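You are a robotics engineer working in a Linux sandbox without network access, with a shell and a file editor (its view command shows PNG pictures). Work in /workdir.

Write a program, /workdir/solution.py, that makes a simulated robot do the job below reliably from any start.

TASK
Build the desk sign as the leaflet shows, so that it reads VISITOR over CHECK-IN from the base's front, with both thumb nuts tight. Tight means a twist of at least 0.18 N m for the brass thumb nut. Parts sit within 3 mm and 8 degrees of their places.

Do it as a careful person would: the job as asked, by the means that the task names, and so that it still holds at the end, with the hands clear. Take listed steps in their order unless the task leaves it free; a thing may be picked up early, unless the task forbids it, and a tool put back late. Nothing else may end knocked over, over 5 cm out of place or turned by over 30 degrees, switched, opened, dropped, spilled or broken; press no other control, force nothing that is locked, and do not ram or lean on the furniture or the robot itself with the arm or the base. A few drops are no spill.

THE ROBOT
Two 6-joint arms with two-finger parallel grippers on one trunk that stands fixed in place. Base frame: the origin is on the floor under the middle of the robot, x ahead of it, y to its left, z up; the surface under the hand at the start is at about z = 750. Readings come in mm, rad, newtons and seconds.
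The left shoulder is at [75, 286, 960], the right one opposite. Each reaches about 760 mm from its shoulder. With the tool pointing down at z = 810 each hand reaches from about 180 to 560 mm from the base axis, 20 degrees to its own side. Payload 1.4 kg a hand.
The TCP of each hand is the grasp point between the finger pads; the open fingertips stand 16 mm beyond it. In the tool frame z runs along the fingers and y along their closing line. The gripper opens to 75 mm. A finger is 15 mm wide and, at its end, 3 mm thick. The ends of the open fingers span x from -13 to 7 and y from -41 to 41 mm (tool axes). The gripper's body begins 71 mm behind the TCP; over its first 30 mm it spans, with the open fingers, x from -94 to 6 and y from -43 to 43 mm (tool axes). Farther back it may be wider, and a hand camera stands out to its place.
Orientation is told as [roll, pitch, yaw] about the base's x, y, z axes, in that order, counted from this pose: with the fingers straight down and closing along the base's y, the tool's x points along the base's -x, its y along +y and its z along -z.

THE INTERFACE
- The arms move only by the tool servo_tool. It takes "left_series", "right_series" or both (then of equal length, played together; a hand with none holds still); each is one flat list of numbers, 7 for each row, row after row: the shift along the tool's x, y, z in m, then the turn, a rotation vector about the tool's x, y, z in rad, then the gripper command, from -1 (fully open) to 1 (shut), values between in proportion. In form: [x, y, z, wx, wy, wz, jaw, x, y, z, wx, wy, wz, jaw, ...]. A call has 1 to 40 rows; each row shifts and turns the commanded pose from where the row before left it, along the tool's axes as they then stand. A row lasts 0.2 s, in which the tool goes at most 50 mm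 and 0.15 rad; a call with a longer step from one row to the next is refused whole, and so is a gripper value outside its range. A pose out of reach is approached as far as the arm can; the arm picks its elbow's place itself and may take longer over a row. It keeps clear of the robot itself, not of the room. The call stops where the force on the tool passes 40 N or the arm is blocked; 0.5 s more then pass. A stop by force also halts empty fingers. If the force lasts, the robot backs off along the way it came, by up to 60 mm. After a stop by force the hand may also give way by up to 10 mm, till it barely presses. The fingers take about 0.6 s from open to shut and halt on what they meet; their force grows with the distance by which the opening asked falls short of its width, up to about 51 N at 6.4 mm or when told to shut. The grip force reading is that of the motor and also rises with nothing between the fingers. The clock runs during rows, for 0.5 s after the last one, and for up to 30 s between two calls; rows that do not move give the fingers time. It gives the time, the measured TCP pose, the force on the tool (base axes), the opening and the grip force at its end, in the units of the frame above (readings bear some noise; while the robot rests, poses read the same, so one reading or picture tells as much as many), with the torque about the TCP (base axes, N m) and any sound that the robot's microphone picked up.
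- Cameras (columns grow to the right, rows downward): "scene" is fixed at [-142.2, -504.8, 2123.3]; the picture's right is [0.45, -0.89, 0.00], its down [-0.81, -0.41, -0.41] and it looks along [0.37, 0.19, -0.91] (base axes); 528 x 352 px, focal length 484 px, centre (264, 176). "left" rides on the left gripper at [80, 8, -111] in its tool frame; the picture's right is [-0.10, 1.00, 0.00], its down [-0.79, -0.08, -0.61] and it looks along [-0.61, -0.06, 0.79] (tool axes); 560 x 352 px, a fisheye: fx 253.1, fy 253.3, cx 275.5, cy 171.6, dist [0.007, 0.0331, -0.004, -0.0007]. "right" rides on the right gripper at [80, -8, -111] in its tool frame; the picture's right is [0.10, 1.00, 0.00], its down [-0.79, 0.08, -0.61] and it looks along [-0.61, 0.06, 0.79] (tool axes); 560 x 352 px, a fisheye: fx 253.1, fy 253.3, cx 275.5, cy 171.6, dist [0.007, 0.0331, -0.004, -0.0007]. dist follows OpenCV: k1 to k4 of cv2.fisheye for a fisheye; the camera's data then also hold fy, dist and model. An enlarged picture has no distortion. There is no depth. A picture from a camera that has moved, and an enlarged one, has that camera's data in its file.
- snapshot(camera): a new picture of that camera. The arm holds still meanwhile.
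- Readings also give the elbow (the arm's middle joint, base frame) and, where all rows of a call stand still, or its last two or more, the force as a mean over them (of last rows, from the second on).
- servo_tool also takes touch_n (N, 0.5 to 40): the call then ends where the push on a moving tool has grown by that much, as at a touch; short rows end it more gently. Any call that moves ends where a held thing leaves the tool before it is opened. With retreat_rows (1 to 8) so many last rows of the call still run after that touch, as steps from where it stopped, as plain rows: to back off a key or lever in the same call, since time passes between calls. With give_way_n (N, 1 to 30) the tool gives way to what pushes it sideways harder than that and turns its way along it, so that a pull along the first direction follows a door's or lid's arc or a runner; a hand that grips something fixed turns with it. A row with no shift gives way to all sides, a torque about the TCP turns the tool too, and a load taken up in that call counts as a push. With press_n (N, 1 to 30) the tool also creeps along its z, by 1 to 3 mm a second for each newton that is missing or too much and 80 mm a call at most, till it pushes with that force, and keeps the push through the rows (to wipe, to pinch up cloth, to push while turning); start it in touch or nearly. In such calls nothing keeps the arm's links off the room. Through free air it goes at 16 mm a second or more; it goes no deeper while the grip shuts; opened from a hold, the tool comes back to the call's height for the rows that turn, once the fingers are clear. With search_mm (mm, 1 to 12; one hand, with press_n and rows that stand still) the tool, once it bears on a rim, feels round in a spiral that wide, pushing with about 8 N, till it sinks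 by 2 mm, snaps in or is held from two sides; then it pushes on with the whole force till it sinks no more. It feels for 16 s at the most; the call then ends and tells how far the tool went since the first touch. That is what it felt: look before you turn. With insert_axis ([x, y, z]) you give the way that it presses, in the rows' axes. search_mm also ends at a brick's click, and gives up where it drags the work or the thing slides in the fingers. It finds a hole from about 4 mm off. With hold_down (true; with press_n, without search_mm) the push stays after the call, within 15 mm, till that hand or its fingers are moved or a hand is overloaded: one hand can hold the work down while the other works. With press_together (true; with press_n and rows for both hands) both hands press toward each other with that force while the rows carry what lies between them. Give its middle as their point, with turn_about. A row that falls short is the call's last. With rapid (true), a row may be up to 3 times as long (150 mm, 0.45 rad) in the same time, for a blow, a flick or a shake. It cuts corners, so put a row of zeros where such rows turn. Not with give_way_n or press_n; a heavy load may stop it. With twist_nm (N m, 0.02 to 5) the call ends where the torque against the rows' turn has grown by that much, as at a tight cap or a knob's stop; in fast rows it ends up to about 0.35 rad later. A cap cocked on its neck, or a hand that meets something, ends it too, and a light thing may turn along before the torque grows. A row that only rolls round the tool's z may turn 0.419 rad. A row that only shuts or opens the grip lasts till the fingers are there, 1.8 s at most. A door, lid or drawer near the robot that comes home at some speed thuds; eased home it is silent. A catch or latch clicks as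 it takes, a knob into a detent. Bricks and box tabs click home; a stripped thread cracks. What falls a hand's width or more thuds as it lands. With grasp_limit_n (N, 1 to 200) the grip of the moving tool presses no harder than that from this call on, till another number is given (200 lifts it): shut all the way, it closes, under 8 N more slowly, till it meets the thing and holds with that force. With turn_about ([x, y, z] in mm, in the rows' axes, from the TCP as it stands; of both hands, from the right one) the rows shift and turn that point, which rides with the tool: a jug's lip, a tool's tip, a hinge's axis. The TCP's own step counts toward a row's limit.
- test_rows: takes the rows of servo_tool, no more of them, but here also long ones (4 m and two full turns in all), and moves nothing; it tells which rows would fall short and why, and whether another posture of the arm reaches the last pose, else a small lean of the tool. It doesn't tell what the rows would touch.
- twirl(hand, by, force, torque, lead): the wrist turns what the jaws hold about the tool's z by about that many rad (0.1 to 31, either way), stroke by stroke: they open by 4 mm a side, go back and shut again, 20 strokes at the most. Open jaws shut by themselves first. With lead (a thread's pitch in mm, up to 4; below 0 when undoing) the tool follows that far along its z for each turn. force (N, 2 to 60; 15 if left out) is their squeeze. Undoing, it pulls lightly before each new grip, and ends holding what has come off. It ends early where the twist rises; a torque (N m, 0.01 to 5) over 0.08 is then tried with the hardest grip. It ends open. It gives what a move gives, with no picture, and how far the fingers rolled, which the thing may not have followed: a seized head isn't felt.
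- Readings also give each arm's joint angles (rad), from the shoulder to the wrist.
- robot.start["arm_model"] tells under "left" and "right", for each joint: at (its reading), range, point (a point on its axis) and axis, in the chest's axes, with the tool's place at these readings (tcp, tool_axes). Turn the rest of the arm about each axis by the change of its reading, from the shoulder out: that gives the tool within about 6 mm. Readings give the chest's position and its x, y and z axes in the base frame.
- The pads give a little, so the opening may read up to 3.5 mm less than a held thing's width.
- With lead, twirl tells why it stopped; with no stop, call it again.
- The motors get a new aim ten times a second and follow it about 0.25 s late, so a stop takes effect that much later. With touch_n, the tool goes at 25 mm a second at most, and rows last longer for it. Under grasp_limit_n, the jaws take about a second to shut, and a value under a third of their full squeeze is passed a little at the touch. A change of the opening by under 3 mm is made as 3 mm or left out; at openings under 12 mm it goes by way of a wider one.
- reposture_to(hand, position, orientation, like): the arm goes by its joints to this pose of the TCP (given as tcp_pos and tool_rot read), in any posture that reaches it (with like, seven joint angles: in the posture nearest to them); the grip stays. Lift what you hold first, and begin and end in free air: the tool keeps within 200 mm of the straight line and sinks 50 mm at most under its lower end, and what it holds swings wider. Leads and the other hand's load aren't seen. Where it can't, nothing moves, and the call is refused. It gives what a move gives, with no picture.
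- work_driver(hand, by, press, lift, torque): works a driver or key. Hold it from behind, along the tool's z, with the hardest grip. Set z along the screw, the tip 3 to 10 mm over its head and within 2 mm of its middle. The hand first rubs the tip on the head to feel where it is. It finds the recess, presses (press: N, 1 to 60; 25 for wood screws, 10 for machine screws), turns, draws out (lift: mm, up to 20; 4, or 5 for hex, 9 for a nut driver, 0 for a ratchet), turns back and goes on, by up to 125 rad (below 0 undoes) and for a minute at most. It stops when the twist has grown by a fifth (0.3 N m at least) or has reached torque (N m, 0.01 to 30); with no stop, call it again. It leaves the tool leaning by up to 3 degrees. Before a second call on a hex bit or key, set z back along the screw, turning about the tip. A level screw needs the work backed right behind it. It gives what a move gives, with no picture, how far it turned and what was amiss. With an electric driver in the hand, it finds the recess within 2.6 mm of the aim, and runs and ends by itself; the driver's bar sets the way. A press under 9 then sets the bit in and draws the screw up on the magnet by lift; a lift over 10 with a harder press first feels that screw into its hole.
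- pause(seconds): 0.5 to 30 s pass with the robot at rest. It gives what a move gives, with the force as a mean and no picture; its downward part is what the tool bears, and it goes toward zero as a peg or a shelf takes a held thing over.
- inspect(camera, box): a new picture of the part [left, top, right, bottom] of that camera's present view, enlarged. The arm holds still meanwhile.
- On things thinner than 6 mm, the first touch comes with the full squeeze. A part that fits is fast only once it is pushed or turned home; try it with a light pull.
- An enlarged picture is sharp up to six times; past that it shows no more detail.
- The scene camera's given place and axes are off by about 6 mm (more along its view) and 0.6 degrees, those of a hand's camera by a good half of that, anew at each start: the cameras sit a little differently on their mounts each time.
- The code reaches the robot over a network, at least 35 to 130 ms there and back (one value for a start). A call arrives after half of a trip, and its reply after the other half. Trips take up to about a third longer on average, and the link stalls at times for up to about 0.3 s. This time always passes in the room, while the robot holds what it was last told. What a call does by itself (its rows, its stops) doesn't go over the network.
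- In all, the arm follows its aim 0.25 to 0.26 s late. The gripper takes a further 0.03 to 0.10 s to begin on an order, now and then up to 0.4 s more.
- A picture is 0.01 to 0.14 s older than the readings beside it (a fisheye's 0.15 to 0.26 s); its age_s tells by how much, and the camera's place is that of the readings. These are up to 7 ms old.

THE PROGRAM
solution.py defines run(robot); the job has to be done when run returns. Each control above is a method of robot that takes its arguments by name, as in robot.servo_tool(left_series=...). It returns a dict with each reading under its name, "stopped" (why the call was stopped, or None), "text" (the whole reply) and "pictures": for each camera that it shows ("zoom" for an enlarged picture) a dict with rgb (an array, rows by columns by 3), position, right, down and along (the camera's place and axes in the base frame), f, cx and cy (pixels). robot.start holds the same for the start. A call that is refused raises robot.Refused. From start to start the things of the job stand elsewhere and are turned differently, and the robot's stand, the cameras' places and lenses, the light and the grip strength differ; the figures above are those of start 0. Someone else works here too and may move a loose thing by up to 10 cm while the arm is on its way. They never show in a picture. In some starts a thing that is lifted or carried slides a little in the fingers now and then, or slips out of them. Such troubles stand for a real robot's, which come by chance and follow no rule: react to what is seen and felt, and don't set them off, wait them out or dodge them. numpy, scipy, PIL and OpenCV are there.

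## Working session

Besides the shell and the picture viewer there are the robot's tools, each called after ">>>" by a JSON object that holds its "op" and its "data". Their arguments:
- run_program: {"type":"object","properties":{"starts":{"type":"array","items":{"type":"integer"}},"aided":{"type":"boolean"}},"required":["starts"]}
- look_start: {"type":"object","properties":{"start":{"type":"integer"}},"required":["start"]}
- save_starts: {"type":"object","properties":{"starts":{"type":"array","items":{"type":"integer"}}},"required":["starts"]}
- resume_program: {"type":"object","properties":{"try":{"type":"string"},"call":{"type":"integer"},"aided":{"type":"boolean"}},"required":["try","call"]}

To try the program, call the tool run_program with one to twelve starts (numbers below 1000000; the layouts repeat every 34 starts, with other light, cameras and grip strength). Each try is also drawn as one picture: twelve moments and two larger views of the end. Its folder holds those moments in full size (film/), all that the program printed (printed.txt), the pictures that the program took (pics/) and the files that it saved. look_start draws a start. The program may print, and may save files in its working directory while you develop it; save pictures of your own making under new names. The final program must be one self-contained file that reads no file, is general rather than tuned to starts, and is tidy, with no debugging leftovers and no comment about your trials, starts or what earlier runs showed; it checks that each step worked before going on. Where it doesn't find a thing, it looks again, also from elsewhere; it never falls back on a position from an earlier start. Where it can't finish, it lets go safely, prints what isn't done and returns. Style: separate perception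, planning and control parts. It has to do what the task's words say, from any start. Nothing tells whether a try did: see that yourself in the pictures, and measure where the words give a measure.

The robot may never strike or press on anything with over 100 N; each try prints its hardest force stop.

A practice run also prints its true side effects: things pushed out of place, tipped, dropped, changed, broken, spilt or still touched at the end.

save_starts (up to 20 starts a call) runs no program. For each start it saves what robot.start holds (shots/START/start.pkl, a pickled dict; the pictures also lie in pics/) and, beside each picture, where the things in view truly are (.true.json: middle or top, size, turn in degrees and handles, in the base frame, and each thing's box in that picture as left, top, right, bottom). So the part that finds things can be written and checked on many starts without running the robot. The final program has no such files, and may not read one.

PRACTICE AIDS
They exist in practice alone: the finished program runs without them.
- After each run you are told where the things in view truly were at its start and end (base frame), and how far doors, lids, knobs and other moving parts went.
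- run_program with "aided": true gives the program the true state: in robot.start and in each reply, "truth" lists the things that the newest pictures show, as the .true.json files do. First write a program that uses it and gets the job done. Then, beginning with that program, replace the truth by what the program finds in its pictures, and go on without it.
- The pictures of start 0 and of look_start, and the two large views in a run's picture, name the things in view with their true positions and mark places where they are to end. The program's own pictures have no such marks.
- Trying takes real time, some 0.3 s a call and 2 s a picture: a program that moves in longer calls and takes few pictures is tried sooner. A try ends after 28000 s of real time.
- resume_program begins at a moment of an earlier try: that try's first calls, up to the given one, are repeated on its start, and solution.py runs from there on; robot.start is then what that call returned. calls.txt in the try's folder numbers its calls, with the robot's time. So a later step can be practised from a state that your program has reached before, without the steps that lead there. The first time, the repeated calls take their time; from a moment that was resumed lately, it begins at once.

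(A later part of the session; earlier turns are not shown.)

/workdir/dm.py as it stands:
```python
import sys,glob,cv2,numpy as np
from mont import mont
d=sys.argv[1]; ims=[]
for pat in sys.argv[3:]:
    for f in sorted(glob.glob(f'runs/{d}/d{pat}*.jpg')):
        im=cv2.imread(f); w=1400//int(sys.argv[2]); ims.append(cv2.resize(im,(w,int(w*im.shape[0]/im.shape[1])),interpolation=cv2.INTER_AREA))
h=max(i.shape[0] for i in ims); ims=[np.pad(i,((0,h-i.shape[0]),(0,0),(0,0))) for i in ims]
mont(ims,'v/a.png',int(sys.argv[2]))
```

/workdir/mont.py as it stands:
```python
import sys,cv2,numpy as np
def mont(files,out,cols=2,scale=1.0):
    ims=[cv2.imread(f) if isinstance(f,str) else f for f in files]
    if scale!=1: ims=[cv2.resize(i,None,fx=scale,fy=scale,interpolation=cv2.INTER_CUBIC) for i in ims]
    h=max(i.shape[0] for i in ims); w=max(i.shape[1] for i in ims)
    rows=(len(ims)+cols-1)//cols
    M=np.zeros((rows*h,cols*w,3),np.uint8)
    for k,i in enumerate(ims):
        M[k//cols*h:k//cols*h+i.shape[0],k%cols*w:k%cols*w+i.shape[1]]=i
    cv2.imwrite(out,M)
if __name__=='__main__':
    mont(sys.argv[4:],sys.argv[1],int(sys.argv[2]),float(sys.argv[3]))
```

```bash
cd /workdir && cat src/60_scene.py src/55_letters.py src/45_adjust.py
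```

```text
# ======================================================================================
# Perception: the scene
# ======================================================================================

PART_COUNTS = {Tile: len(LOWER_ROW + UPPER_ROW), Nut: 2, Rail: 2}
ON_SPOT = np.r_[1e-5, 1e-5, 1 * DEG, 3.0, 3.0, 1.0]


class Scene:
    """What is on the desk: the base, other things that stay, loose parts and built-in parts."""

    def __init__(self, surveys):
        """Fit the arms and all things to the pictures of both arms, the leading arm's first."""
        fingers, bases = zip(*(calibrate_arm(arm, pictures) for arm, pictures in surveys.items()))
        if None in bases:
            raise Trouble("the base is not seen")
        self.base, self.loose, self.built = bases[0], [], []
        for (arm, pictures), base in zip(surveys.items(), bases):
            move_arm(arm, pictures, self.base.pose @ inverse(base.pose))
        pictures = sum(surveys.values(), [])
        self.trays = find_trays(pictures)
        self.fixtures = [*self.trays, *filter(None, [find_leaflet(pictures, self.base)])]
        self.loose += find_rails(pictures, self.base)
        self.loose += find_loose(Tile, pictures, self.things())
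        fitted = [self.base, *self.loose]
        for reach in (3, 2):
            sightings = sight_all(pictures, fitted, reach, self.fixtures)
            adjust([*fingers, *sightings], {thing: resting(thing) for thing in fitted}, list(surveys))
        self.loose += find_loose(Nut, pictures, self.things())
        for tile in self.all_loose(Tile):
            guess_face(tile, pictures, self.things(tile))
        stand = Stand(np.eye(4))
        refine(stand, pictures, [], (20, 10, 5, 3), ON_LEVEL, 1500)
        self.extent = ConvexHull(np.concatenate(
            [thing.corners for thing in [self.base, *self.trays, *self.loose]])[:, :2]).equations
        self.fixtures += [stand, *map(self._cradle_under, self.all_loose(Rail))]

    def _cradle_under(self, rail):
        yaw = np.arctan(np.tan(heading(rail.pose[:3, 0])))
        return Cradle(frame(rot_z(yaw), (*rail.place[:2], DESK)) @ shift(-31 if rail.slotted else 31, 0, 0))

    def things(self, *without):
        return [t for t in [self.base, *self.fixtures, *self.loose, *self.built] if t not in without]

    def all_loose(self, kind):
        return [thing for thing in self.loose if isinstance(thing, kind)]

    def lacks(self, kind):
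        return sum(isinstance(thing, kind) for thing in self.things()) < PART_COUNTS[kind]

    def in_the_way(self):
        """The loose things that lie where the sign is being built."""
        room = Solid.box((-36, -HALF_LENGTH - 2, BASE_TOP - 2), (36, HALF_LENGTH + 2, POST_TIP))
        return [t for t in self.loose if room.distance(transform(inverse(self.base.pose), t.corners)).min() < 0]

    def neighbours(self, thing):
        """The loose tiles and nuts near a thing, the nearest first."""
        near = [t for t in self.loose if t is not thing and not isinstance(t, Rail) and thing.distance(t.place) < 110]
        return sorted(near, key=lambda other: thing.distance(other.place))

    def forget(self, thing):
        self.loose = [t for t in self.loose if t is not thing]
        self.built = [t for t in self.built if t is not thing]

    def build_in(self, thing, pose):
        self.forget(thing)
        self.built.append(thing)
        thing.pose = pose

    def gone(self, pictures, views):
        """The loose things whose colour is missing where they should be."""
        def is_gone(thing):
            core = transform(thing.pose, thing.core)
            count, share = poll(pictures, thing.colour, core, 400.0, self.things(thing))
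            return count.mean() >= 0.8 * views and share[count > 0].mean() < 0.55

        return [thing for thing in self.loose if is_gone(thing)]

    def update(self, pictures):
        """Forget what is gone, and find what is lacking."""
        for thing in self.gone(pictures, 2):
            self.forget(thing)
        if self.lacks(Rail):
            known = [thing.slotted for thing in self.things() if isinstance(thing, Rail)]
            self.loose += [rail for rail in find_rails(pictures, self.base) if rail.slotted not in known]
        for tile in find_loose(Tile, pictures, self.things(), least=0.45, wobble=UNSURE):
            guess_face(tile, pictures, self.things())
            self.loose.append(tile)
        if self.lacks(Nut):
            self.loose += find_loose(Nut, pictures, self.things(), least=0.45, wobble=UNSURE)

    def confirm(self, thing, picture):
        """Correct a loose thing's place by a close picture; it must be about where it was."""
        before = thing.pose
        spread = np.r_[LEVEL[:5], 0.5] * (1, 1, 0.2, 0.3, 0.3, 1)
        fit = refine(thing, [picture], self.things(), (7, 4, 2), spread)
        turn, move = np.linalg.norm(difference(before, thing.pose).reshape(2, 3), axis=1)
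        if fit < 0.5 or turn > 12 * DEG or move > 10:
            raise Trouble(f"{thing.name} is not where it was", thing)

    def as_seen(self, thing, picture, *without):
        """A copy of a fixed thing, placed as it lies for the camera that took this picture."""
        seen = copy.copy(thing)
        if refine(seen, [picture], self.things(thing, *without), (4, 2, 1), ON_SPOT) < 0.3:
            raise Trouble("the sign is not seen where it should be")
        return seen

    def rise(self, thing, point, host, picture):
        """How far a point of a built-in part is seen over its place; inf if the part isn't there."""
        seen = copy.copy(thing)
        seen.pose = expected = self.as_seen(host, picture).pose @ inverse(host.pose) @ thing.pose
        lever = max(np.linalg.norm(point), 60.0)
        spread = np.r_[2.0 / lever, 1 * DEG, 0.5 / lever, 0.5, 2.0, 3.0]
        fit = refine(seen, [picture], self.things(thing), (6, 3, 1.5), spread)
        return (transform(seen.pose, point) - transform(expected, point))[2] if fit > 0.4 else np.inf


def find_in_hand(thing, grip, picture, others):
    """Where a held thing is in the tool's frame; it may have slid along the pads."""
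    def fit_from(slide, reaches, scale):
        thing.pose = picture.tool @ twist_frame(slide) @ grip
        spread = np.r_[0.5 * DEG, scale * DEG, 0.5 * DEG, scale, 0.5, scale]
        fit = refine(thing, [picture], others, reaches, spread_along(picture.tool, spread))
        return fit, thing.pose

    best = fit_from(np.zeros(6), (3, 2, 1), 1.0)
    if best[0] < 0.7:
        slides = [np.array([0, turn * DEG, 0, x, 0, z])
                  for turn in (0, -15, 15) for x, z in ((0, 0), (-6, 0), (6, 0), (0, -6), (0, 6), (0, 12))]
        other = max((fit_from(slide, (6, 3, 2, 1), 3.0) for slide in slides), key=lambda found: found[0])
        best = other if other[0] > best[0] + 0.1 else best
    fit, thing.pose = best
    if fit < 0.35:
        raise Trouble(f"{thing.name} is not seen in the hand")
    return inverse(picture.tool) @ thing.pose


# ======================================================================================
# Perception: the letters
# ======================================================================================

FACE_STEP, GLYPH_HALF, GLYPH_PLAY = 0.5, np.array([12.0, 16.5]), 2.5
HALF_TURNS = frame(rot_x(np.pi)), frame(rot_z(np.pi))


def face_points(half):
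    """A grid on a tile's letter face: rows downward, columns to the reader's right."""
    right, down = np.meshgrid(*(np.arange(-h, h + 0.1, FACE_STEP) for h in half))
    return np.stack([np.full_like(right, -TILE[0] / 2 - 0.7), -right, -down], -1)


@functools.lru_cache(maxsize=None)
def glyph(letter):
    spots = -face_points(GLYPH_HALF)[..., 1:] * [1, -1]
    lines = [np.linspace(a, b, 40) for stroke in STROKES[letter] for a, b in zip(stroke, stroke[1:])]
    distance = cKDTree(np.concatenate(lines)).query(spots)[0]
    return (1 / (1 + np.exp((distance - 2.2) / 0.4))).astype(np.float32)


def face_view(picture, pose, others):
    """A tile's letter face as it would look from straight ahead, and the pixels per mm in the
    worse direction; None if it can't be seen."""
    points = transform(pose, face_points(GLYPH_HALF + GLYPH_PLAY))
    probes, way = points[10:-9:8, 10:-9:8], picture.eye - pose[:3, 3]
    facing = -unit(way) @ pose[:3, 0]
    if facing < 0.2 or not np.all(picture.shows("open", probes)[0] & ~picture.hidden(probes, others)):
        return None, 0.0
    red = sample(picture.rgb[..., 0], picture.project(points))
    return red, facing * picture.focal[0] / np.linalg.norm(way)


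def marking(view):
    """How much the brightest marks on a face stand out."""
    low, high = np.percentile(view[12:-12, 12:-12] + 6, (30, 96))
    return np.log(high / low)


def guess_face(tile, pictures, others):
    """Turn a tile's frame so that the face that more likely bears the letter is toward -x."""
    def evidence(pose):
        views = [face_view(picture, pose, others) for picture in pictures]
        view, detail = max(views, key=lambda view: view[1])
        return detail * (min(marking(view), 0.7) - 0.35) if detail else 0.0

    tile.pose = max((tile.pose, tile.pose @ HALF_TURNS[1]), key=evidence)


def read_face(tile, picture, others):
    """The letter on a tile's -x face and whether it is upside down there; "" for a blank
    face, None if it can't be told."""
    seen = Tile(tile.pose)
    refine(seen, [picture], others, (6, 3, 2), np.r_[[1 * DEG] * 3, 3.0, 3.0, 2.0], 900)
    view, detail = face_view(picture, seen.pose, others)
    if detail < 0.8:
        return None, False
    if marking(view) < 0.25:
        return "", False
    scores = sorted((cv2.matchTemplate(np.rot90(view, 2 * turned).copy(), glyph(letter),
                                       cv2.TM_CCOEFF_NORMED).max(), letter, turned)
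                    for letter in STROKES for turned in range(1 + (letter not in SAME_UPSIDE_DOWN)))
    (second, _, _), (best, letter, turned) = scores[-2:]
    return (letter if best > 0.7 and best > second + 0.04 else None), bool(turned)

# ======================================================================================
# Perception: fitting arms and things to what is seen
# ======================================================================================

# How far a picture's pose may be off: in the survey to which the arm is fitted, and elsewhere.
WOBBLE, UNSURE = np.r_[[0.08 * DEG] * 3, [0.35] * 3], np.r_[[0.3 * DEG] * 3, [0.6] * 3]
FREE = np.r_[[30 * DEG] * 3, [30.0] * 3]
LEVEL = np.r_[1e-5, 1e-5, 30 * DEG, 30.0, 30.0, 10.0]
ON_LEVEL = np.r_[LEVEL[:5], 1e-3]
UPRIGHT = np.r_[0.3 * DEG, 0.3 * DEG, 30 * DEG, 30.0, 30.0, 3.0]
SPOT_HEIGHT, SPOT_SPREAD = DESK + 28, 6.0


def spread_along(pose, spread):
    """A spread that is given in a pose's own axes."""
    return np.kron(np.eye(2), pose[:3, :3]) * spread


def misfit(sighting):
    """Errors of a sighting, and how they change with the camera's and the thing's twist."""
    picture, thing = sighting.picture, sighting.thing
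    world = transform(thing.pose, sighting.points)
    local = (world - picture.eye) @ picture.pose[:3, :3]
    normals = sighting.normals / np.linalg.norm(local, axis=1, keepdims=True)
    turned = normals @ picture.pose[:3, :3].T
    return ((normals * local).sum(1), -np.c_[np.cross(local, normals), normals],
            np.c_[np.cross(world - thing.place, turned), turned])


def agreement(sightings):
    """About the share of the expected edge points that were found where they belong."""
    good = sum(np.exp(-(misfit(s)[0] / 3)**2).sum() for s in sightings if len(s.points))
    return good / max(sum(s.expected for s in sightings), 1)


def adjust(sightings, loose, arms=(), wobble=WOBBLE, rounds=4, tolerance=1.5):
    """Robust least squares over arm errors, single pictures' poses and things' poses.

    `loose` maps each thing that may move to its expected pose and the spread about it: six
    numbers for the base's axes, or a matrix whose columns are the twists of one spread.
    """
    loose = {thing: (pose, np.diag(spread) if spread.ndim == 1 else spread)
             for thing, (pose, spread) in loose.items()}
    sightings = [s for s in sightings if len(s.points)]
    pictures = [] if wobble is None else list(dict.fromkeys(s.picture for s in sightings))
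    columns, size = {}, 0
    for key, count in [*((a, len(Arm.SPREAD)) for a in arms), *((k, 6) for k in [*pictures, *loose])]:
        columns[key] = np.arange(size, size + count)
        size += count
    for _ in range(rounds):
        matrix, gradient = np.eye(size), np.zeros(size)
        for arm in arms:
            gradient[columns[arm]] = (arm.errors - Arm.TYPICAL) / Arm.SPREAD
        for picture in pictures:
            gradient[columns[picture]] = picture.wobble / wobble
        for thing, (expected, spread) in loose.items():
            gradient[columns[thing]] = np.linalg.solve(spread, difference(expected, thing.pose))
        for sighting in sightings:
            picture, thing = sighting.picture, sighting.thing
            errors, by_camera, by_thing = misfit(sighting)
            blocks = []
            if isinstance(thing, Fingertips):
                blocks.append((columns[picture.arm][Arm.MOUNT], by_camera * Arm.SPREAD[Arm.MOUNT]))
            else:
                if picture in columns:
                    blocks.append((columns[picture], by_camera * wobble))
                if picture.arm in columns:
                    if picture.response is None:
                        picture.response = picture.arm.camera_response(picture.joints, picture.preload)
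                    blocks.append((columns[picture.arm], by_camera @ picture.response))
                if thing in loose:
                    blocks.append((columns[thing], by_thing @ loose[thing][1]))
            if not blocks:
                continue
            index = np.concatenate([b[0] for b in blocks])
            slopes = np.concatenate([b[1] for b in blocks], axis=1)
            weighted = slopes.T / (1 + (errors / tolerance)**2)
            matrix[np.ix_(index, index)] += weighted @ slopes
            gradient[index] += weighted @ errors
        step = -np.linalg.solve(matrix, gradient)
        for arm in arms:
            arm.errors = arm.errors + step[columns[arm]] * Arm.SPREAD
        for picture in pictures:
            picture.wobble = picture.wobble + step[columns[picture]] * wobble
            picture.update()
        for thing, (_, spread) in loose.items():
            thing.pose = nudged(thing.pose, spread @ step[columns[thing]])


def refine(thing, pictures, others, reaches, spread=FREE, far=520.0, wobble=None):
    """Fit a thing's pose to its edges in pictures whose poses stay; gives the agreement."""
    pictures = [copy.copy(p) for p in pictures if np.linalg.norm(p.eye - thing.place) < far]
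    expected, sightings = thing.pose, []
    for reach in reaches:
        sightings = [p.sight(thing, reach, others) for p in pictures]
        adjust(sightings, {thing: (expected, spread)}, wobble=wobble, rounds=3, tolerance=max(1.5, reach))
    return agreement(sightings)


def sight_fingers(arm, pictures):
    """Fit the camera's mount to the fingers, which stay dark while all else changes."""
    picture = copy.copy(pictures[0])
    picture.rgb = np.sort([p.rgb for p in pictures], axis=0)[-2]
    for reach in (9, 5, 2.5, 1.5):
        sighting = picture.sight(Fingertips(picture), reach)
        adjust([sighting], {}, [arm], tolerance=max(1.5, 2 * reach))
    for other in pictures:
        other.update()
    return sighting


def tile_spots(picture):
    """Middles of the blue patches that have a tile's size, as pixels."""
    count, labels, stats, middles = cv2.connectedComponentsWithStats(picture.mask("blue"))
    cut = np.bincount(labels[picture.mask("open") == 0], minlength=count) > 0
    distance = np.linalg.norm(picture.on_level(middles, SPOT_HEIGHT) - picture.eye, axis=1)
    area = stats[:, cv2.CC_STAT_AREA] * (distance / picture.focal[0])**2
    return middles[~cut & (distance < 520) & (area > 250) & (area < 2200)]


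def align_roughly(arm, pictures):
    """Fit an arm's errors so that the tiles fall on the same spots in all its pictures."""
    spots = [tile_spots(p) for p in pictures]
    owner = np.concatenate([np.full(len(s), i) for i, s in enumerate(spots)])
    responses = [p.pose[:3, :3] @ arm.camera_response(p.joints, p.preload).reshape(2, 3, -1)
                 for p in pictures]
    free = np.ones(len(Arm.SPREAD), bool)
    free[Arm.MOUNT] = False
    rise = np.zeros(len(owner))
    for width in (22, 18, 15, 12, 10, 8, 6, 5, 4, 4, 3, 3):
        places, slopes, leans = [], [], []
        for picture, pixels, (turn, move) in zip(pictures, spots, responses):
            rays = picture.on_level(pixels, SPOT_HEIGHT) - picture.eye
            motion = move + np.cross(turn.T, rays[:, None]).transpose(0, 2, 1)
            motion -= (rays / rays[:, 2:])[:, :, None] * motion[:, 2:]
            places.append((picture.eye + rays)[:, :2])
            slopes.append(motion[:, :2] * free)
            leans.append(SPOT_SPREAD * rays[:, :2] / rays[:, 2:])
        places, slopes, leans = map(np.concatenate, (places, slopes, leans))
        lifted = places + leans * rise[:, None]
        first, second = cKDTree(lifted).query_pairs(3 * width, output_type="ndarray").T
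        weights = np.exp(-((lifted[first] - lifted[second])**2).sum(1) / (2 * width**2))
        weights *= owner[first] != owner[second]
        links = coo_matrix((weights > 0.3, (first, second)), (len(owner),) * 2).toarray()
        count, group = connected_components(links, directed=False)
        slopes = np.concatenate([slopes, leans[:, :, None] * np.eye(count)[group][:, None]], axis=2)
        slopes = slopes[first] - slopes[second]
        weighted = (slopes * weights[:, None, None] / (3 * width**2)).reshape(-1, slopes.shape[2]).T
        matrix = np.eye(len(weighted)) + weighted @ slopes.reshape(-1, len(weighted))
        gradient = np.r_[free * (arm.errors - Arm.TYPICAL) / Arm.SPREAD, np.zeros(count)]
        step = -np.linalg.solve(matrix, gradient + weighted @ (places[first] - places[second]).ravel())
        arm.errors = arm.errors + step[:len(free)] * Arm.SPREAD
        rise = step[len(free):][group]
        for picture in pictures:
            picture.update()
```

```bash
cd /workdir && python dm.py 025_start29 3 0301 0303 0308 && cp v/a.png v/b.png; ls runs/025_start31/d03[3-9]* runs/025_start31/d04*; python dm.py 025_start31 4 0342 0415 044 045 046; sed -n 262,311p runs/025_start31/log.txt | cut -c1-100 | grep -v as_seen
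```

```text
runs/025_start31/d0342_rise.jpg
runs/025_start31/d0364_confirm.jpg
runs/025_start31/d0370_hand.jpg
runs/025_start31/d0415_rise.jpg
runs/025_start31/d0444_rise.jpg
runs/025_start31/d0445_rise.jpg
runs/025_start31/d0446_rise.jpg
runs/025_start31/d0447_rise.jpg
runs/025_start31/d0448_rise.jpg
runs/025_start31/d0449_rise.jpg
runs/025_start31/d0452_rise.jpg
runs/025_start31/d0454_rise.jpg
runs/025_start31/d0455_rise.jpg
runs/025_start31/d0456_rise.jpg
runs/025_start31/d0457_rise.jpg
runs/025_start31/d0459_rise.jpg
runs/025_start31/d0460_rise.jpg
runs/025_start31/d0461_rise.jpg
  941.5 #443   read TileC@[316  18 789] ('C', False)
  941.5 #443   rise TileC@[316  18 789] 0.2 fit 0.92
  941.5 #444   read TileH@[316 -16 789] ('H', False)
  941.5 #444   rise TileH@[316 -16 789] inf fit 0.33
  941.5 #445   read TileE@[316 -50 789] ('E', False)
  941.5 #445   rise TileE@[316 -50 789] inf fit 0.32
  941.5 #446   read TileC@[316 -84 789] ('C', False)
  941.5 #446   rise TileC@[316 -84 789] inf fit 0.27
  941.5 #447   read TileK@[ 316 -118  789] ('K', False)
  941.5 #447   rise TileK@[ 316 -118  789] inf fit 0.29
  941.5 #448   read Tile-@[ 316 -152  789] ('-', False)
  941.5 #448   rise Tile-@[ 316 -152  789] inf fit 0.25
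  941.5 #449   read TileI@[ 316 -186  789] ('I', False)
  941.5 #449   rise TileI@[ 316 -186  789] inf fit 0.32
  941.5 #450   read TileN@[ 316 -220  789] ('N', False)
  941.5 #450   rise TileN@[ 316 -220  789] 0.2 fit 0.65
  945.6 #452   read TileH@[316 -16 789] ('H', False)
  945.6 #452   rise TileH@[316 -16 789] 0.0 fit 0.46
  945.6 #453   read TileE@[316 -50 789] (None, False)
  945.6 #454   read TileC@[316 -84 789] ('C', False)
  945.6 #454   rise TileC@[316 -84 789] inf fit 0.38
  945.6 #455   read TileK@[ 316 -118  789] ('K', False)
  945.6 #455   rise TileK@[ 316 -118  789] 0.5 fit 0.43
  945.6 #456   read Tile-@[ 316 -152  789] ('-', False)
  945.6 #456   rise Tile-@[ 316 -152  789] -0.1 fit 0.42
  945.6 #457   read TileI@[ 316 -186  789] ('I', False)
  945.6 #457   rise TileI@[ 316 -186  789] inf fit 0.32
  949.8 #459   read TileE@[316 -50 789] ('E', False)
  949.8 #459   rise TileE@[316 -50 789] inf fit 0.13
  949.8 #460   read TileC@[316 -84 789] ('C', False)
  949.8 #460   rise TileC@[316 -84 789] inf fit 0.38
  949.8 #461   read TileI@[ 316 -186  789] ('I', False)
  949.8 #461   rise TileI@[ 316 -186  789] 0.1 fit 0.41
  949.8 #461 TROUBLE tile E doesn't sit in its slot TileE@[316 -50 789] < check_tiles check_row work
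```

View /workdir/v/b.png

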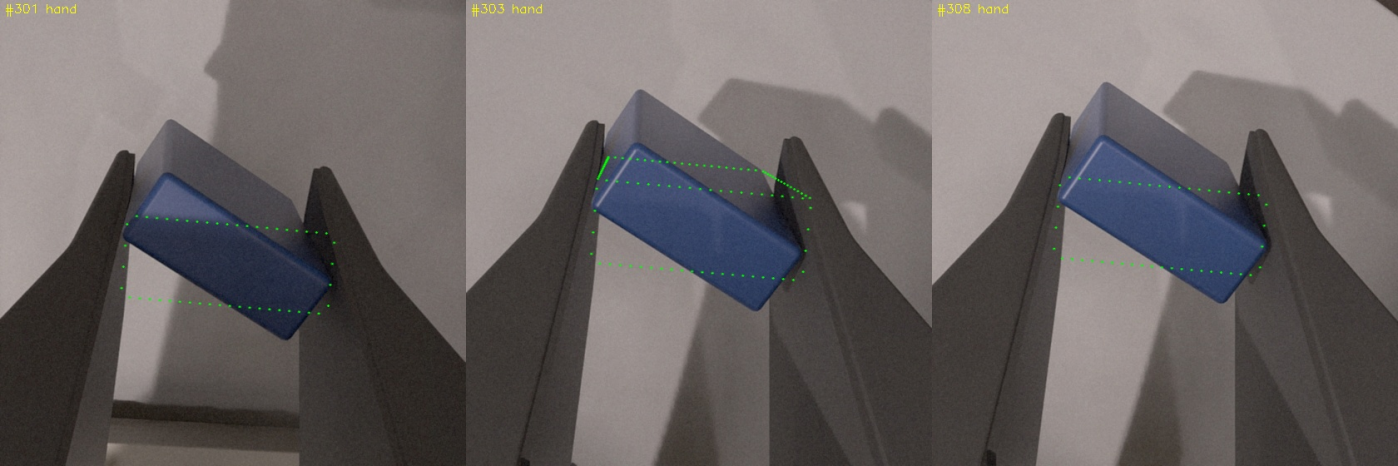

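View /workdir/v/a.png

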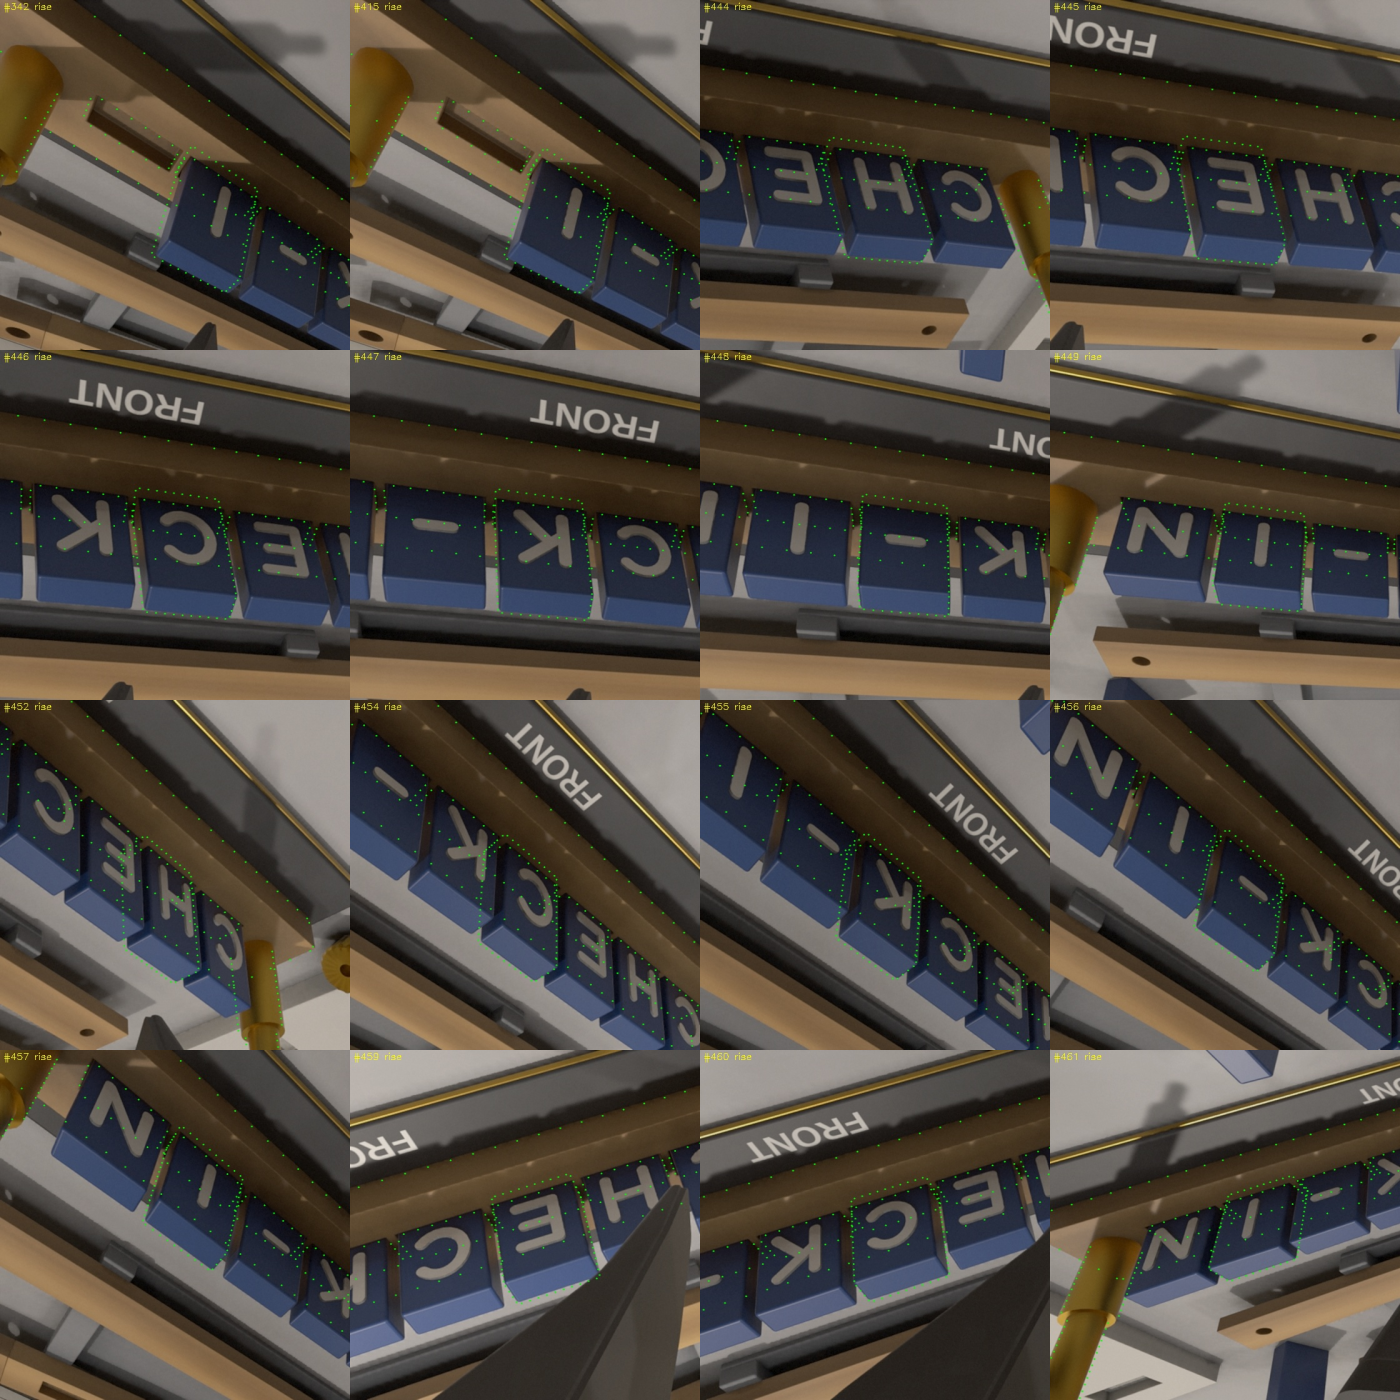

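```bash
cd /workdir && cat src/40_picture.py src/30_shapes.py
```

```text
# ======================================================================================
# Perception: pictures
# ======================================================================================

# For each cue: the weights of the log colours, the least level inside, the least step across the
# edge, the pixels by which the edge shows too far inward, and its roughness in mm.
CUES = np.array([(-1, 0, 1, 0.1, 0.15, 0.17, 0.12),
                 (1, 0, -1, 0.25, 0.18, 0.15, 0.12),
                 (0, 1, -1, 0.15, 0.1, 0.17, 0.4),
                 (0.33, 0.33, 0.33, -9, 0.12, -0.25, 0.12),
                 (-0.33, -0.33, -0.33, -9, 0.3, 0, 0.12),
                 (-1, 0, 0, -9, 0.2, 0, 0.3),
                 (0, 0, 0, -9, 0.2, 0, 0.3),
                 (0, 0, 0, -9, 0.3, 0, 0.12)])
CUE_WEIGHTS, (CUE_LEVEL, CUE_CONTRAST, CUE_BIAS, CUE_ROUGHNESS) = CUES[:, :3], CUES[:, 3:].T

Sighting = namedtuple("Sighting", "picture thing points normals expected")


def camera_pose(data):
    u, _, vt = np.linalg.svd(np.array([data["right"], data["down"], data["along"]], float).T)
    return frame(u @ vt, data["position"])


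def sample(image, pixels):
    """Values of an image at pixel places of any shape."""
    count = pixels.size // 2
    flat = np.resize(np.clip(pixels, -9, 9999).astype(np.float32), (count // 1000 + 1, 1000, 2))
    values = cv2.remap(image.astype(np.float32), flat, None, cv2.INTER_LINEAR)
    return values.reshape(-1, *image.shape[2:])[:count].reshape(pixels.shape[:-1] + image.shape[2:])


class Picture:
    """A picture of a hand camera, with the arm's state in which it was taken."""

    def __init__(self, data, arm, command, gap, white):
        self.rgb = np.asarray(data["rgb"], np.uint8)
        self.arm, self.gap = arm, gap
        self.focal = np.array([data["f"], data.get("fy", data["f"])], float)
        self.centre = np.array([data["cx"], data["cy"]], float) - 0.5
        self.distortion = np.array(data["dist"]) if data.get("model") == "fisheye" else None
        self.joints = arm.backward(camera_pose(data) @ inverse(arm.mount))
        self.preload = preload_of(command, self.joints)
        self.white = white
        self.wobble = np.zeros(6)
        self.masks = {}
        self.response = None
        self.update()

    def update(self):
        self.pose = self.arm.true_camera(self.joints, self.preload) @ twist_frame(self.wobble)
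        self.tool = self.pose @ inverse(self.arm.true_mount())
        self.eye = self.pose[:3, 3]

    def seen_from(self, joints):
        """The same lens in another posture, for working out what it would show."""
        view = copy.copy(self)
        view.joints, view.wobble = joints, np.zeros(6)
        view.update()
        return view

    def blind_to(self, things):
        """A copy in which nothing is seen where these small things show."""
        view, free = copy.copy(self), self.mask("open").copy()
        for thing in things:
            grown = thing.corners + 4 * unit(thing.corners - thing.place)
            cv2.fillConvexPoly(free, cv2.convexHull(self.project(grown).round().astype(np.int32)), 0)
        view.masks = {**self.masks, "open": free}
        return view

    def _bent(self, angles):
        return angles * np.polyval(np.r_[self.distortion[::-1], 1], angles**2)

    def project(self, points):
        return self.pixels((points - self.eye) @ self.pose[:3, :3])

    def pixels(self, local):
        """Where points show that are given in the camera's axes."""
        if self.distortion is None:
            scale = 1 / np.maximum(local[..., 2], 1e-3)
        else:
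            radius = np.maximum(np.hypot(local[..., 0], local[..., 1]), 1e-9)
            scale = self._bent(np.minimum(np.arctan2(radius, local[..., 2]), 1.6)) / radius
        return local[..., :2] * scale[..., None] * self.focal + self.centre

    def rays(self, pixels):
        """Unit sight lines in the camera's axes."""
        plane = (pixels - self.centre) / self.focal
        if self.distortion is None:
            return unit(np.concatenate([plane, np.ones_like(plane[..., :1])], -1))
        radius = np.linalg.norm(plane, axis=-1, keepdims=True)
        table = np.linspace(0, 1.5, 600)
        angle = np.interp(radius, self._bent(table), table)
        return np.concatenate([unit(plane) * np.sin(angle), np.cos(angle)], -1)

    def on_level(self, pixels, height):
        """Where the sight lines of these pixels come down to a height."""
        rays = self.rays(pixels) @ self.pose[:3, :3].T
        return self.eye + rays * (height - self.eye[2]) / np.minimum(rays[..., 2:], -1e-3)

    def in_frame(self, pixels, border=3):
        inside = np.all((pixels >= border) & (pixels < np.array(self.rgb.shape[1::-1]) - border), -1)
        if self.distortion is not None:
            inside &= np.linalg.norm(pixels - self.centre, axis=-1) < 284 - border
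        return inside

    def behind_gripper(self, points, margin):
        eye = self.arm.true_mount()[:3, 3]
        local = transform(inverse(self.tool), points)
        return np.any([s.hides(eye, local, margin) for s in gripper_solids(round(self.gap))], 0)

    def logs(self):
        """Logarithms of the colours; the desk is neutral."""
        return np.log(cv2.GaussianBlur(self.rgb.astype(np.float32), (0, 0), 0.7) + 6) - self.white

    def mask(self, name):
        if name not in self.masks:
            self.masks[name] = getattr(self, "_mask_" + name)().astype(np.uint8)
        return self.masks[name]

    def _mask_open(self):
        height, width = self.rgb.shape[:2]
        pixels = np.stack(np.meshgrid(np.arange(1.5, width, 4), np.arange(1.5, height, 4)), -1)
        far = transform(self.pose, 500 * self.rays(pixels))
        free = self.in_frame(pixels, 1) & ~self.behind_gripper(far, 3.0)
        return cv2.resize(free.astype(np.uint8), (width, height), interpolation=cv2.INTER_NEAREST)

    def _mask_blue(self):
        blue = (self.logs() @ CUE_WEIGHTS[BLUE] > 0.21).astype(np.uint8)
        disc = cv2.getStructuringElement(cv2.MORPH_ELLIPSE, (int(self.focal[0] / 80) * 2 + 1,) * 2)
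        return ndimage.binary_fill_holes(cv2.morphologyEx(blue, cv2.MORPH_CLOSE, disc))

    def _mask_brass(self):
        red, green, blue = np.moveaxis(self.logs(), 2, 0)
        return (green - blue > 0.6) & (green - blue > 1.3 * (red - green))

    def _mask_wood(self):
        return (self.logs() @ CUE_WEIGHTS[WARM] > 0.27) & (self.mask("brass") == 0)

    def shows(self, name, points):
        """Whether the points are in view, and whether they have that colour there."""
        return self.shows_at(name, self.project(points))

    def shows_at(self, name, pixels):
        pixels = np.rint(pixels).astype(int)
        column = np.clip(pixels[..., 0], 0, self.rgb.shape[1] - 1)
        row = np.clip(pixels[..., 1], 0, self.rgb.shape[0] - 1)
        seen = (column == pixels[..., 0]) & (row == pixels[..., 1])
        seen &= self.mask("open")[row, column] > 0
        return seen, seen & (self.mask(name)[row, column] > 0)

    def hidden(self, points, things, margin=0.5):
        hidden = np.zeros(points.shape[:-1], bool)
        for thing in things:
            back = inverse(thing.pose)
            eye, local = transform(back, self.eye), transform(back, points)
            near = np.linalg.norm(np.cross(unit(local - eye), eye), axis=-1) < thing.radius + 2
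            if near.any():
                for solid in thing.solids:
                    hidden[near] |= solid.hides(eye, local[near], margin)
        return hidden

    def sight(self, thing, reach, others=()):
        """Find the thing's edges within `reach` mm of where they are expected."""
        edges = thing.outline(transform(inverse(thing.pose), self.eye))
        points = transform(thing.pose, edges.points)
        pixels = self.project(points)
        keep = self.in_frame(pixels, 5)
        if keep.any() and thing.solids:
            keep[keep] = ~(self.behind_gripper(points[keep], 1.0)
                           | self.hidden(points[keep], [thing], -0.4)
                           | self.hidden(points[keep], [o for o in others if o is not thing]))
        edges, points, pixels = Edges(*(c[keep] for c in edges)), points[keep], pixels[keep]
        if not keep.any():
            return Sighting(self, thing, points, points, 0)
        axes = thing.pose[:3, :3].T
        along = unit(self.project(points + 0.1 * edges.along @ axes) - pixels)
        across = along[:, ::-1] * [1, -1]
        inner = self.project(points + 0.1 * edges.inward @ axes) - pixels
        across *= np.where((inner * across).sum(1) < 0, -1, 1)[:, None]
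        distance = np.linalg.norm(points - self.eye, axis=1)
        window = np.clip(reach * self.focal[0] / distance, 1.5, 40)
        offset, found = self._search(pixels, across, window, edges.cue)
        pixels = pixels + (offset - CUE_BIAS[edges.cue])[:, None] * across
        normals = unit(np.cross(self.rays(pixels), self.rays(pixels + along)))
        normals /= np.hypot(0.4 / self.focal[0], CUE_ROUGHNESS[edges.cue] / distance)[:, None]
        return Sighting(self, thing, edges.points[found], normals[found], len(points))

    def _search(self, pixels, across, window, cue):
        """The step of the right kind along each search line, to a fraction of a pixel."""
        steps = np.arange(-np.ceil(window.max()) - 3, np.ceil(window.max()) + 3.1, 0.5)
        lines = pixels[:, None] + steps[:, None] * across[:, None]
        along = across[:, None, ::-1] * [1, -1]
        strips = sample(self.rgb, np.stack([lines - along, lines, lines + along]))
        colours = strips.mean(0)
        askew = np.linalg.norm(ndimage.gaussian_filter1d(strips[2] - strips[0], 1.6, axis=1), axis=2) / 4
        slope = np.linalg.norm(ndimage.gaussian_filter1d(colours, 1.6, axis=1, order=1), axis=2)
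        logs = ndimage.gaussian_filter1d(np.log(colours + 6) - self.white, 1.0, axis=1)
        inner, outer, cue = np.roll(logs, -3, 1), np.roll(logs, 3, 1), cue[:, None]
        contrast = np.where(cue >= RIDGE, np.linalg.norm(inner - outer, axis=2),
                            ((inner - outer) * CUE_WEIGHTS[cue]).sum(2))
        good = (slope >= np.roll(slope, 1, 1)) & (slope > np.roll(slope, -1, 1)) & (slope > 1.0)
        good &= (contrast > CUE_CONTRAST[cue]) & ((inner * CUE_WEIGHTS[cue]).sum(2) > CUE_LEVEL[cue])
        good &= (cue < RIDGE) | (askew < 0.5 * slope)
        if BLUE in cue:
            good &= (cue != BLUE) | (np.roll(sample(self.mask("blue"), lines), 5, 1) < 0.5)
        good &= (np.abs(steps) <= window[:, None]) & self.in_frame(lines, 2)
        score = good * np.sqrt(slope) * contrast * np.exp(-(steps / window[:, None])**2)
        best, rows = np.clip(score.argmax(1), 1, len(steps) - 2), np.arange(len(pixels))
        before, peak, after = (slope[rows, best + k] for k in (-1, 0, 1))
        fraction = (before - after) / np.minimum(2 * (before - 2 * peak + after), -1e-6)
        return steps[best] + 0.5 * np.clip(fraction, -1, 1), good[rows, best]


def balance_white(pictures):
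    """The colour cast of one camera, from the bright grey surfaces below it."""
    casts = []
    for picture in pictures:
        logs = picture.logs()[10:130, 150:410].reshape(-1, 3) + picture.white
        logs = logs[logs.mean(1) > np.median(logs.mean(1))]
        casts.append(np.median(logs - logs[:, 1:2], axis=0))
    return np.median(casts, axis=0).astype(np.float32)


# ======================================================================================
# Models: the things of the job and the gripper
# ======================================================================================
# Every part's x points away from the reader, its y to the reader's left and its z up.

DESK = 750.0
TILE = np.array([12.0, 30.0, 48.0])
SLOT_SIZE, SLOT_PITCH, SLOT_DEPTH = (13.2, 31.2), 34.0, 7.0
LOWER_ROW, UPPER_ROW = "CHECK-IN", "VISITOR"
HALF_LENGTH, POST_Y = 168.0, 152.0
PLATE_TOP, BASE_TOP = 6.0, 22.0
POST_STEPS = ((8.5, 63.5), (6.0, 119.5), (3.0, 143.5))
POST_TIP = POST_STEPS[-1][1]
NUT_HEAD, NUT_COLLAR, NUT_SEAT = (12.7, -3.0, 8.0), (9.5, -8.0, -3.0), 137.5
TRAY_TOP, TRAY_FLOOR, CRADLE_TOP = 11.0, 5.0, 14.0

# What tells the inner side of an edge from the outer one; from RIDGE on any change will do.
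BLUE, WARM, BRASS, BRIGHT, DARK, DIM, RIDGE, BORE = range(8)
Edges = namedtuple("Edges", "points along inward cue")


def join_edges(parts):
    parts = [Edges(np.zeros((0, 3)), np.zeros((0, 3)), np.zeros((0, 3)), np.zeros(0, int)), *parts]
    return Edges(*(np.concatenate(column) for column in zip(*parts)))


def line_edge(start, end, inward, cue, step=3.0, trim=1.5):
    start, end = np.array(start, float), np.array(end, float)
    length = np.linalg.norm(end - start)
    along = (end - start) / length
    count = max(2, int(length / step))
    points = start + np.linspace(trim, length - trim, count)[:, None] * along
    return Edges(points, np.tile(along, (count, 1)), np.tile(inward, (count, 1)) * 1.0,
                 np.full(count, cue))


def ring_edge(radius, height, centre, cue, outside=False, count=16):
    points = circle(radius, height, count, centre)
    radial = circle(1, 0, count)
    return Edges(points, np.cross(UP, radial), radial if outside else -radial, np.full(count, cue))


def box_outline(eye, low, high, cue, step, bevel=0.0, pinched=None):
    """The edges of a box that bound it as seen from the eye. If it is pinched along an axis, all
    edges in view that run from finger to finger count, and the more."""
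    bounds, axes, parts = np.array([low, high], float), np.eye(3), []
    facing = np.array([eye < bounds[0], eye > bounds[1]])
    for a, b, c in ((0, 1, 2), (0, 2, 1), (1, 2, 0)):
        for i, j in itertools.product((0, 1), (0, 1)):
            faces = int(facing[i, a]) + facing[j, b]
            if faces == 1 or (faces == 2 and c == pinched):
                inward = (1 - 2 * i) * axes[a] + (1 - 2 * j) * axes[b]
                corner = bounds[i, a] * axes[a] + bounds[j, b] * axes[b] + bevel * inward
                style = (DIM if faces == 1 else RIDGE, np.ptp(bounds[:, c]) / 20) if c == pinched else (cue, step)
                parts.append(line_edge(*corner + bounds[:, c, None] * axes[c], inward, *style))
    return parts


def cylinder_outline(eye, radius, bottom, top, centre, cue, step=3.0):
    offset = eye[:2] - centre
    if np.linalg.norm(offset) < radius + 3:
        return []
    parts = []
    for side in (-1, 1):
        angle = heading(offset) + side * np.arccos(radius / np.linalg.norm(offset))
        radial = np.array([np.cos(angle), np.sin(angle), 0])
        foot = np.r_[centre, 0] + radius * radial
        parts.append(line_edge(foot + bottom * UP, foot + top * UP, -radial, cue, step))
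    return parts


def slot_y(index, count):
    return ((count - 1) / 2 - index) * SLOT_PITCH


def slot_rims(count, height):
    x, y = np.array(SLOT_SIZE) / 2
    parts = []
    for middle in slot_y(np.arange(count), count):
        for s in (-1, 1):
            parts.append(line_edge((s * x, middle - y, height), (s * x, middle + y, height),
                                   (s, 0, 0), BRIGHT, 5.0, 3.0))
            parts.append(line_edge((-x, middle + s * y, height), (x, middle + s * y, height),
                                   (0, s, 0), BRIGHT, 3.0, 2.5))
    return parts


class Thing:
    """A rigid part: its pose, its convex pieces and the edges by which it is seen."""

    solids, pinched = (), None

    def __init__(self, pose):
        self.pose = pose

    @property
    def bulk(self):
        """The pieces that a hand keeps clear of."""
        return self.solids

    @property
    def corners(self):
        return transform(self.pose, np.concatenate([solid.corners for solid in self.solids]))

    @property
    def place(self):
        return self.pose[:3, 3]

    def distance(self, points):
        local = transform(inverse(self.pose), points)
        return np.min([solid.distance(local) for solid in self.solids], axis=0)


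class Tile(Thing):
    """Its origin is its middle; the letter is on the face toward -x."""

    solids = (Solid.box(-TILE / 2, TILE / 2),)
    radius, colour, name = 30.0, "blue", "a tile"
    core = box_corners((-2, -9, -17), (2, 9, 17))
    letter = None

    @property
    def aliases(self):
        """Turns that leave it looking the same, as far as is known."""
        same = self.letter is None or self.letter in SAME_UPSIDE_DOWN
        return [np.eye(4), *[frame(rot_x(np.pi))] * same]

    def pose_like(self, other):
        """Of the poses in which it fills the same room, the one most like another."""
        poses = [self.pose @ np.diag([x, y, x * y, 1]) for x in (1, -1) for y in (1, -1)]
        return max(poses, key=lambda pose: np.trace(pose[:3, :3].T @ other[:3, :3]))

    def outline(self, eye):
        return join_edges(box_outline(eye, -TILE / 2, TILE / 2, BLUE, 3.0, 0.25, self.pinched))


class Nut(Thing):
    """Its origin is its middle; z runs from the collar to the knurled head."""

    solids = (Solid.cylinder(*NUT_HEAD), Solid.cylinder(*NUT_COLLAR))
    radius, colour, name = 16.0, "brass", "a thumb nut"
    core = circle(8, 3, 8)
    aliases = [frame(rot_z(angle * DEG)) for angle in range(0, 360, 15)]

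    def pose_like(self, other):
        """Its pose with its y level, so that the fingers can close along it."""
        axis = self.pose[:3, 2]
        level = unit(np.cross(UP, axis)) if abs(axis[2]) < 0.9999 else other[:3, 1] * (1, 1, 0)
        return frame(np.c_[np.cross(unit(level), axis), unit(level), axis], self.place)

    def outline(self, eye):
        parts = []
        for radius, bottom, top in (NUT_HEAD, NUT_COLLAR):
            parts += cylinder_outline(eye, radius, bottom, top, (0, 0), BRASS, 2.0)
            for height, up in ((bottom, -1), (top, 1)):
                ring = ring_edge(radius, height, (0, 0), BRASS, count=32)
                bounds = ((eye[2] - height) * up > 0) != (((ring.points - eye) * ring.inward).sum(1) > 0)
                ring = ring._replace(inward=ring.inward - up * UP)
                parts.append(Edges(*(column[bounds] for column in ring)))
        edges = join_edges(parts)
        beyond = eye + 2 * (edges.points - 0.5 * edges.inward - eye)
        bounds = ~np.any([solid.hides(eye, beyond) for solid in self.solids], axis=0)
        bores = [ring_edge(3.1, height, (0, 0), BORE, count=24)
                 for height in (NUT_HEAD[2], NUT_COLLAR[1]) if unit(eye - height * UP)[2] * np.sign(height) > 0.25]
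        return join_edges([Edges(*(column[bounds] for column in edges)), *bores])


class Tray(Thing):
    """A flat block with a grid of slots and the peg for a nut."""

    solids = (Solid.box((-100, -85, 0), (100, 85, TRAY_TOP)),
              *(Solid.cylinder(2.5, TRAY_TOP, TRAY_TOP + 9, (-75, y)) for y in (-52, 0)))
    slots = [(x, y) for x in (75, 0) for y in (-52, 0, 52)] + [(-75, 52)]
    radius = 135.0


class Cradle(Thing):
    """A plate with two bars, across which the rails lie side by side."""

    solids = (Solid.box((-52, -98, 0), (52, 98, 4)),
              *(Solid.box((-52, y - 8, 0), (52, y + 8, CRADLE_TOP)) for y in (-90, 90)))
    radius = 115.0


class Leaflet(Thing):
    """A leaning board; its origin is the middle of its foot."""

    face = frame(rot_y(30 * DEG))
    solids = (Solid(np.r_[transform(face, box_corners((0, -212, 0), (6, 212, 308))),
                          box_corners((0, -212, 0), (170, 212, 0))]),)
    radius = 380.0
    plan_middle, plan_half = np.array([0, -100, 51.0]), np.array([0, 92.4, 22.4])

    def outline(self, eye):
        """The edges of the sign's dark plan, which is printed at the lower right."""
        ways = np.array([(0, -1, -1), (0, 1, -1), (0, 1, 1), (0, -1, 1)])
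        corners = transform(self.face, self.plan_middle + ways * self.plan_half)
        return join_edges([line_edge(a, b, corners.mean(0) - (a + b) / 2, DARK, 5.0)
                           for a, b in zip(corners, np.roll(corners, 1, 0))])


class Stand(Thing):
    """The slab on which the robot's arms stand; it reaches over the desk's edge."""

    bounds = ((-100, -435, 800), (160, 435, 860))
    solids = (Solid.box(*bounds), Solid.cylinder(60, 860, 1010, (60, -300)),
              Solid.cylinder(60, 860, 1010, (60, 300)))
    radius = 1200.0

    def outline(self, eye):
        edges = join_edges(box_outline(eye, *self.bounds, DARK, 15.0))
        return Edges(*(column[edges.points[:, 0] > 90] for column in edges))


class Base(Thing):
    """Its origin is on the desk, under the middle of the row of slots."""

    radius = 230.0
    posts = [(0.0, -POST_Y), (0.0, POST_Y)]
    strip = ((-20, -HALF_LENGTH, PLATE_TOP), (20, HALF_LENGTH, BASE_TOP))
    solids = (Solid.box(*strip), Solid.box((-45, -172, 0), (45, 172, PLATE_TOP)),
              *(Solid.cylinder(radius, BASE_TOP, top, post)
                for post in posts for radius, top in POST_STEPS))
    bulk = (*solids, *(Solid.cylinder(6, BASE_TOP, POST_TIP, post) for post in posts))
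    row, height = LOWER_ROW, BASE_TOP
    rims = slot_rims(len(row), height)

    def outline(self, eye):
        parts = box_outline(eye, *self.strip, WARM, 8.0) + self.rims
        for post in self.posts:
            bottom = BASE_TOP
            for radius, top in POST_STEPS:
                parts += cylinder_outline(eye, radius, bottom, top - 1, post, WARM)
                bottom = top
        return join_edges(parts)


class Rail(Thing):
    """Its origin is the middle of its underside."""

    radius, colour, row = 170.0, "wood", UPPER_ROW
    core = np.c_[np.tile((-9, 9), 12), np.linspace(-160, 160, 24), np.full(24, 9)]
    aliases = [np.eye(4), frame(rot_z(np.pi))]

    def __init__(self, pose, slotted):
        super().__init__(pose)
        self.slotted, self.name = slotted, "the slotted rail" if slotted else "the top rail"
        self.seat = POST_STEPS[0 if slotted else 1][1]
        self.height, self.hole = (14.0, 6.65) if slotted else (10.0, 3.75)
        self.bounds = ((-14, -HALF_LENGTH, 0), (14, HALF_LENGTH, self.height))
        self.solids = (Solid.box(*self.bounds),)
        self.rims = [ring_edge(self.hole, self.height, post, BRIGHT, True) for post in Base.posts]
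        if slotted:
            self.rims += slot_rims(len(self.row), self.height)

    def outline(self, eye):
        return join_edges(box_outline(eye, *self.bounds, WARM, 8.0) + self.rims)


class Fingertips(Thing):
    """The open fingers as their own camera sees them; they tell how it is mounted."""

    def __init__(self, picture):
        self.picture = picture

    @property
    def pose(self):
        return self.picture.tool

    def outline(self, eye):
        parts = []
        for s in (-1, 1):
            parts += [line_edge((6.9, s * 40.15, 12), (7, s * 43.65, -8), (0, -s, 0), DARK, 2, 0),
                      line_edge((7, s * 46.8, -18), (7, s * 57.7, -44), (0, -s, 0), DARK, 2.8, 0),
                      line_edge((-14.2, s * 37.5, 6), (-30.2, s * 37.5, -18), (0, s, 0), DARK, 2.8, 0),
                      line_edge((5.9, s * 38.5, 16), (5.9, s * 39.3, 16), (0, 0, -1), DARK, 0.25, 0)]
        return join_edges(parts)


FINGER_SECTIONS = ((16, -8, 3), (-10, -26, 6.5), (-48, -58, 22), (-60, -94, 23))


@functools.lru_cache(maxsize=None)
def gripper_solids(gap):
    """The fingers and the body, in the tool's frame."""
    def slab(z, back, thickness, side):
        return [(x, side * (gap / 2 + t), z) for x in (back, 7) for t in (0, thickness)]

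    fingers = [Solid(slab(*lower, side) + slab(*upper, side))
               for side in (-1, 1) for lower, upper in zip(FINGER_SECTIONS, FINGER_SECTIONS[1:])]
    width = max(43, gap / 2 + 23)
    return fingers + [Solid.box((-94, -width, -101), (7, width, -60)),
                      Solid.cylinder(32, -200, -101, (-44, 0))]


def arc(centre, radii, start, end):
    angles = np.linspace(start, end, 24) * DEG
    return list(np.c_[np.cos(angles), np.sin(angles)] * radii + centre)


STROKES = {
    "-": [[(-5, 0), (5, 0)]],
    "C": [arc((1, 0), (8.3, 11.7), 35, 325)],
    "E": [[(7, 11.5), (-6.5, 11.5), (-6.5, -11.5), (7, -11.5)], [(-6.5, 0), (4.5, 0)]],
    "H": [[(-7.3, 11.5), (-7.3, -11.5)], [(7.3, 11.5), (7.3, -11.5)], [(-7.3, 0), (7.3, 0)]],
    "I": [[(0, 11.5), (0, -11.5)]],
    "K": [[(-6.5, 11.5), (-6.5, -11.5)], [(7.3, 11.5), (-6.5, -2)], [(-2, 2), (7.5, -11.5)]],
    "N": [[(-7.3, -11.5), (-7.3, 11.5), (7.3, -11.5), (7.3, 11.5)]],
    "O": [arc((0, 0), (8.3, 11.7), 0, 360)],
    "R": [[(-6, -11.5), (-6, 11.5), *arc((1, 5.7), 5.8, 90, -90), (-6, 0)], [(0, 0), (7, -11.5)]],
    "S": [arc((0, 5.8), (6.5, 5.8), 25, 270) + arc((0, -5.8), (6.5, 5.8), 90, -155)],
    "T": [[(-8, 11.5), (8, 11.5)], [(0, 11.5), (0, -11.5)]],
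    "V": [[(-8.3, 11.5), (0, -11.5), (8.3, 11.5)]],
}
SAME_UPSIDE_DOWN = "-HINOS"
```

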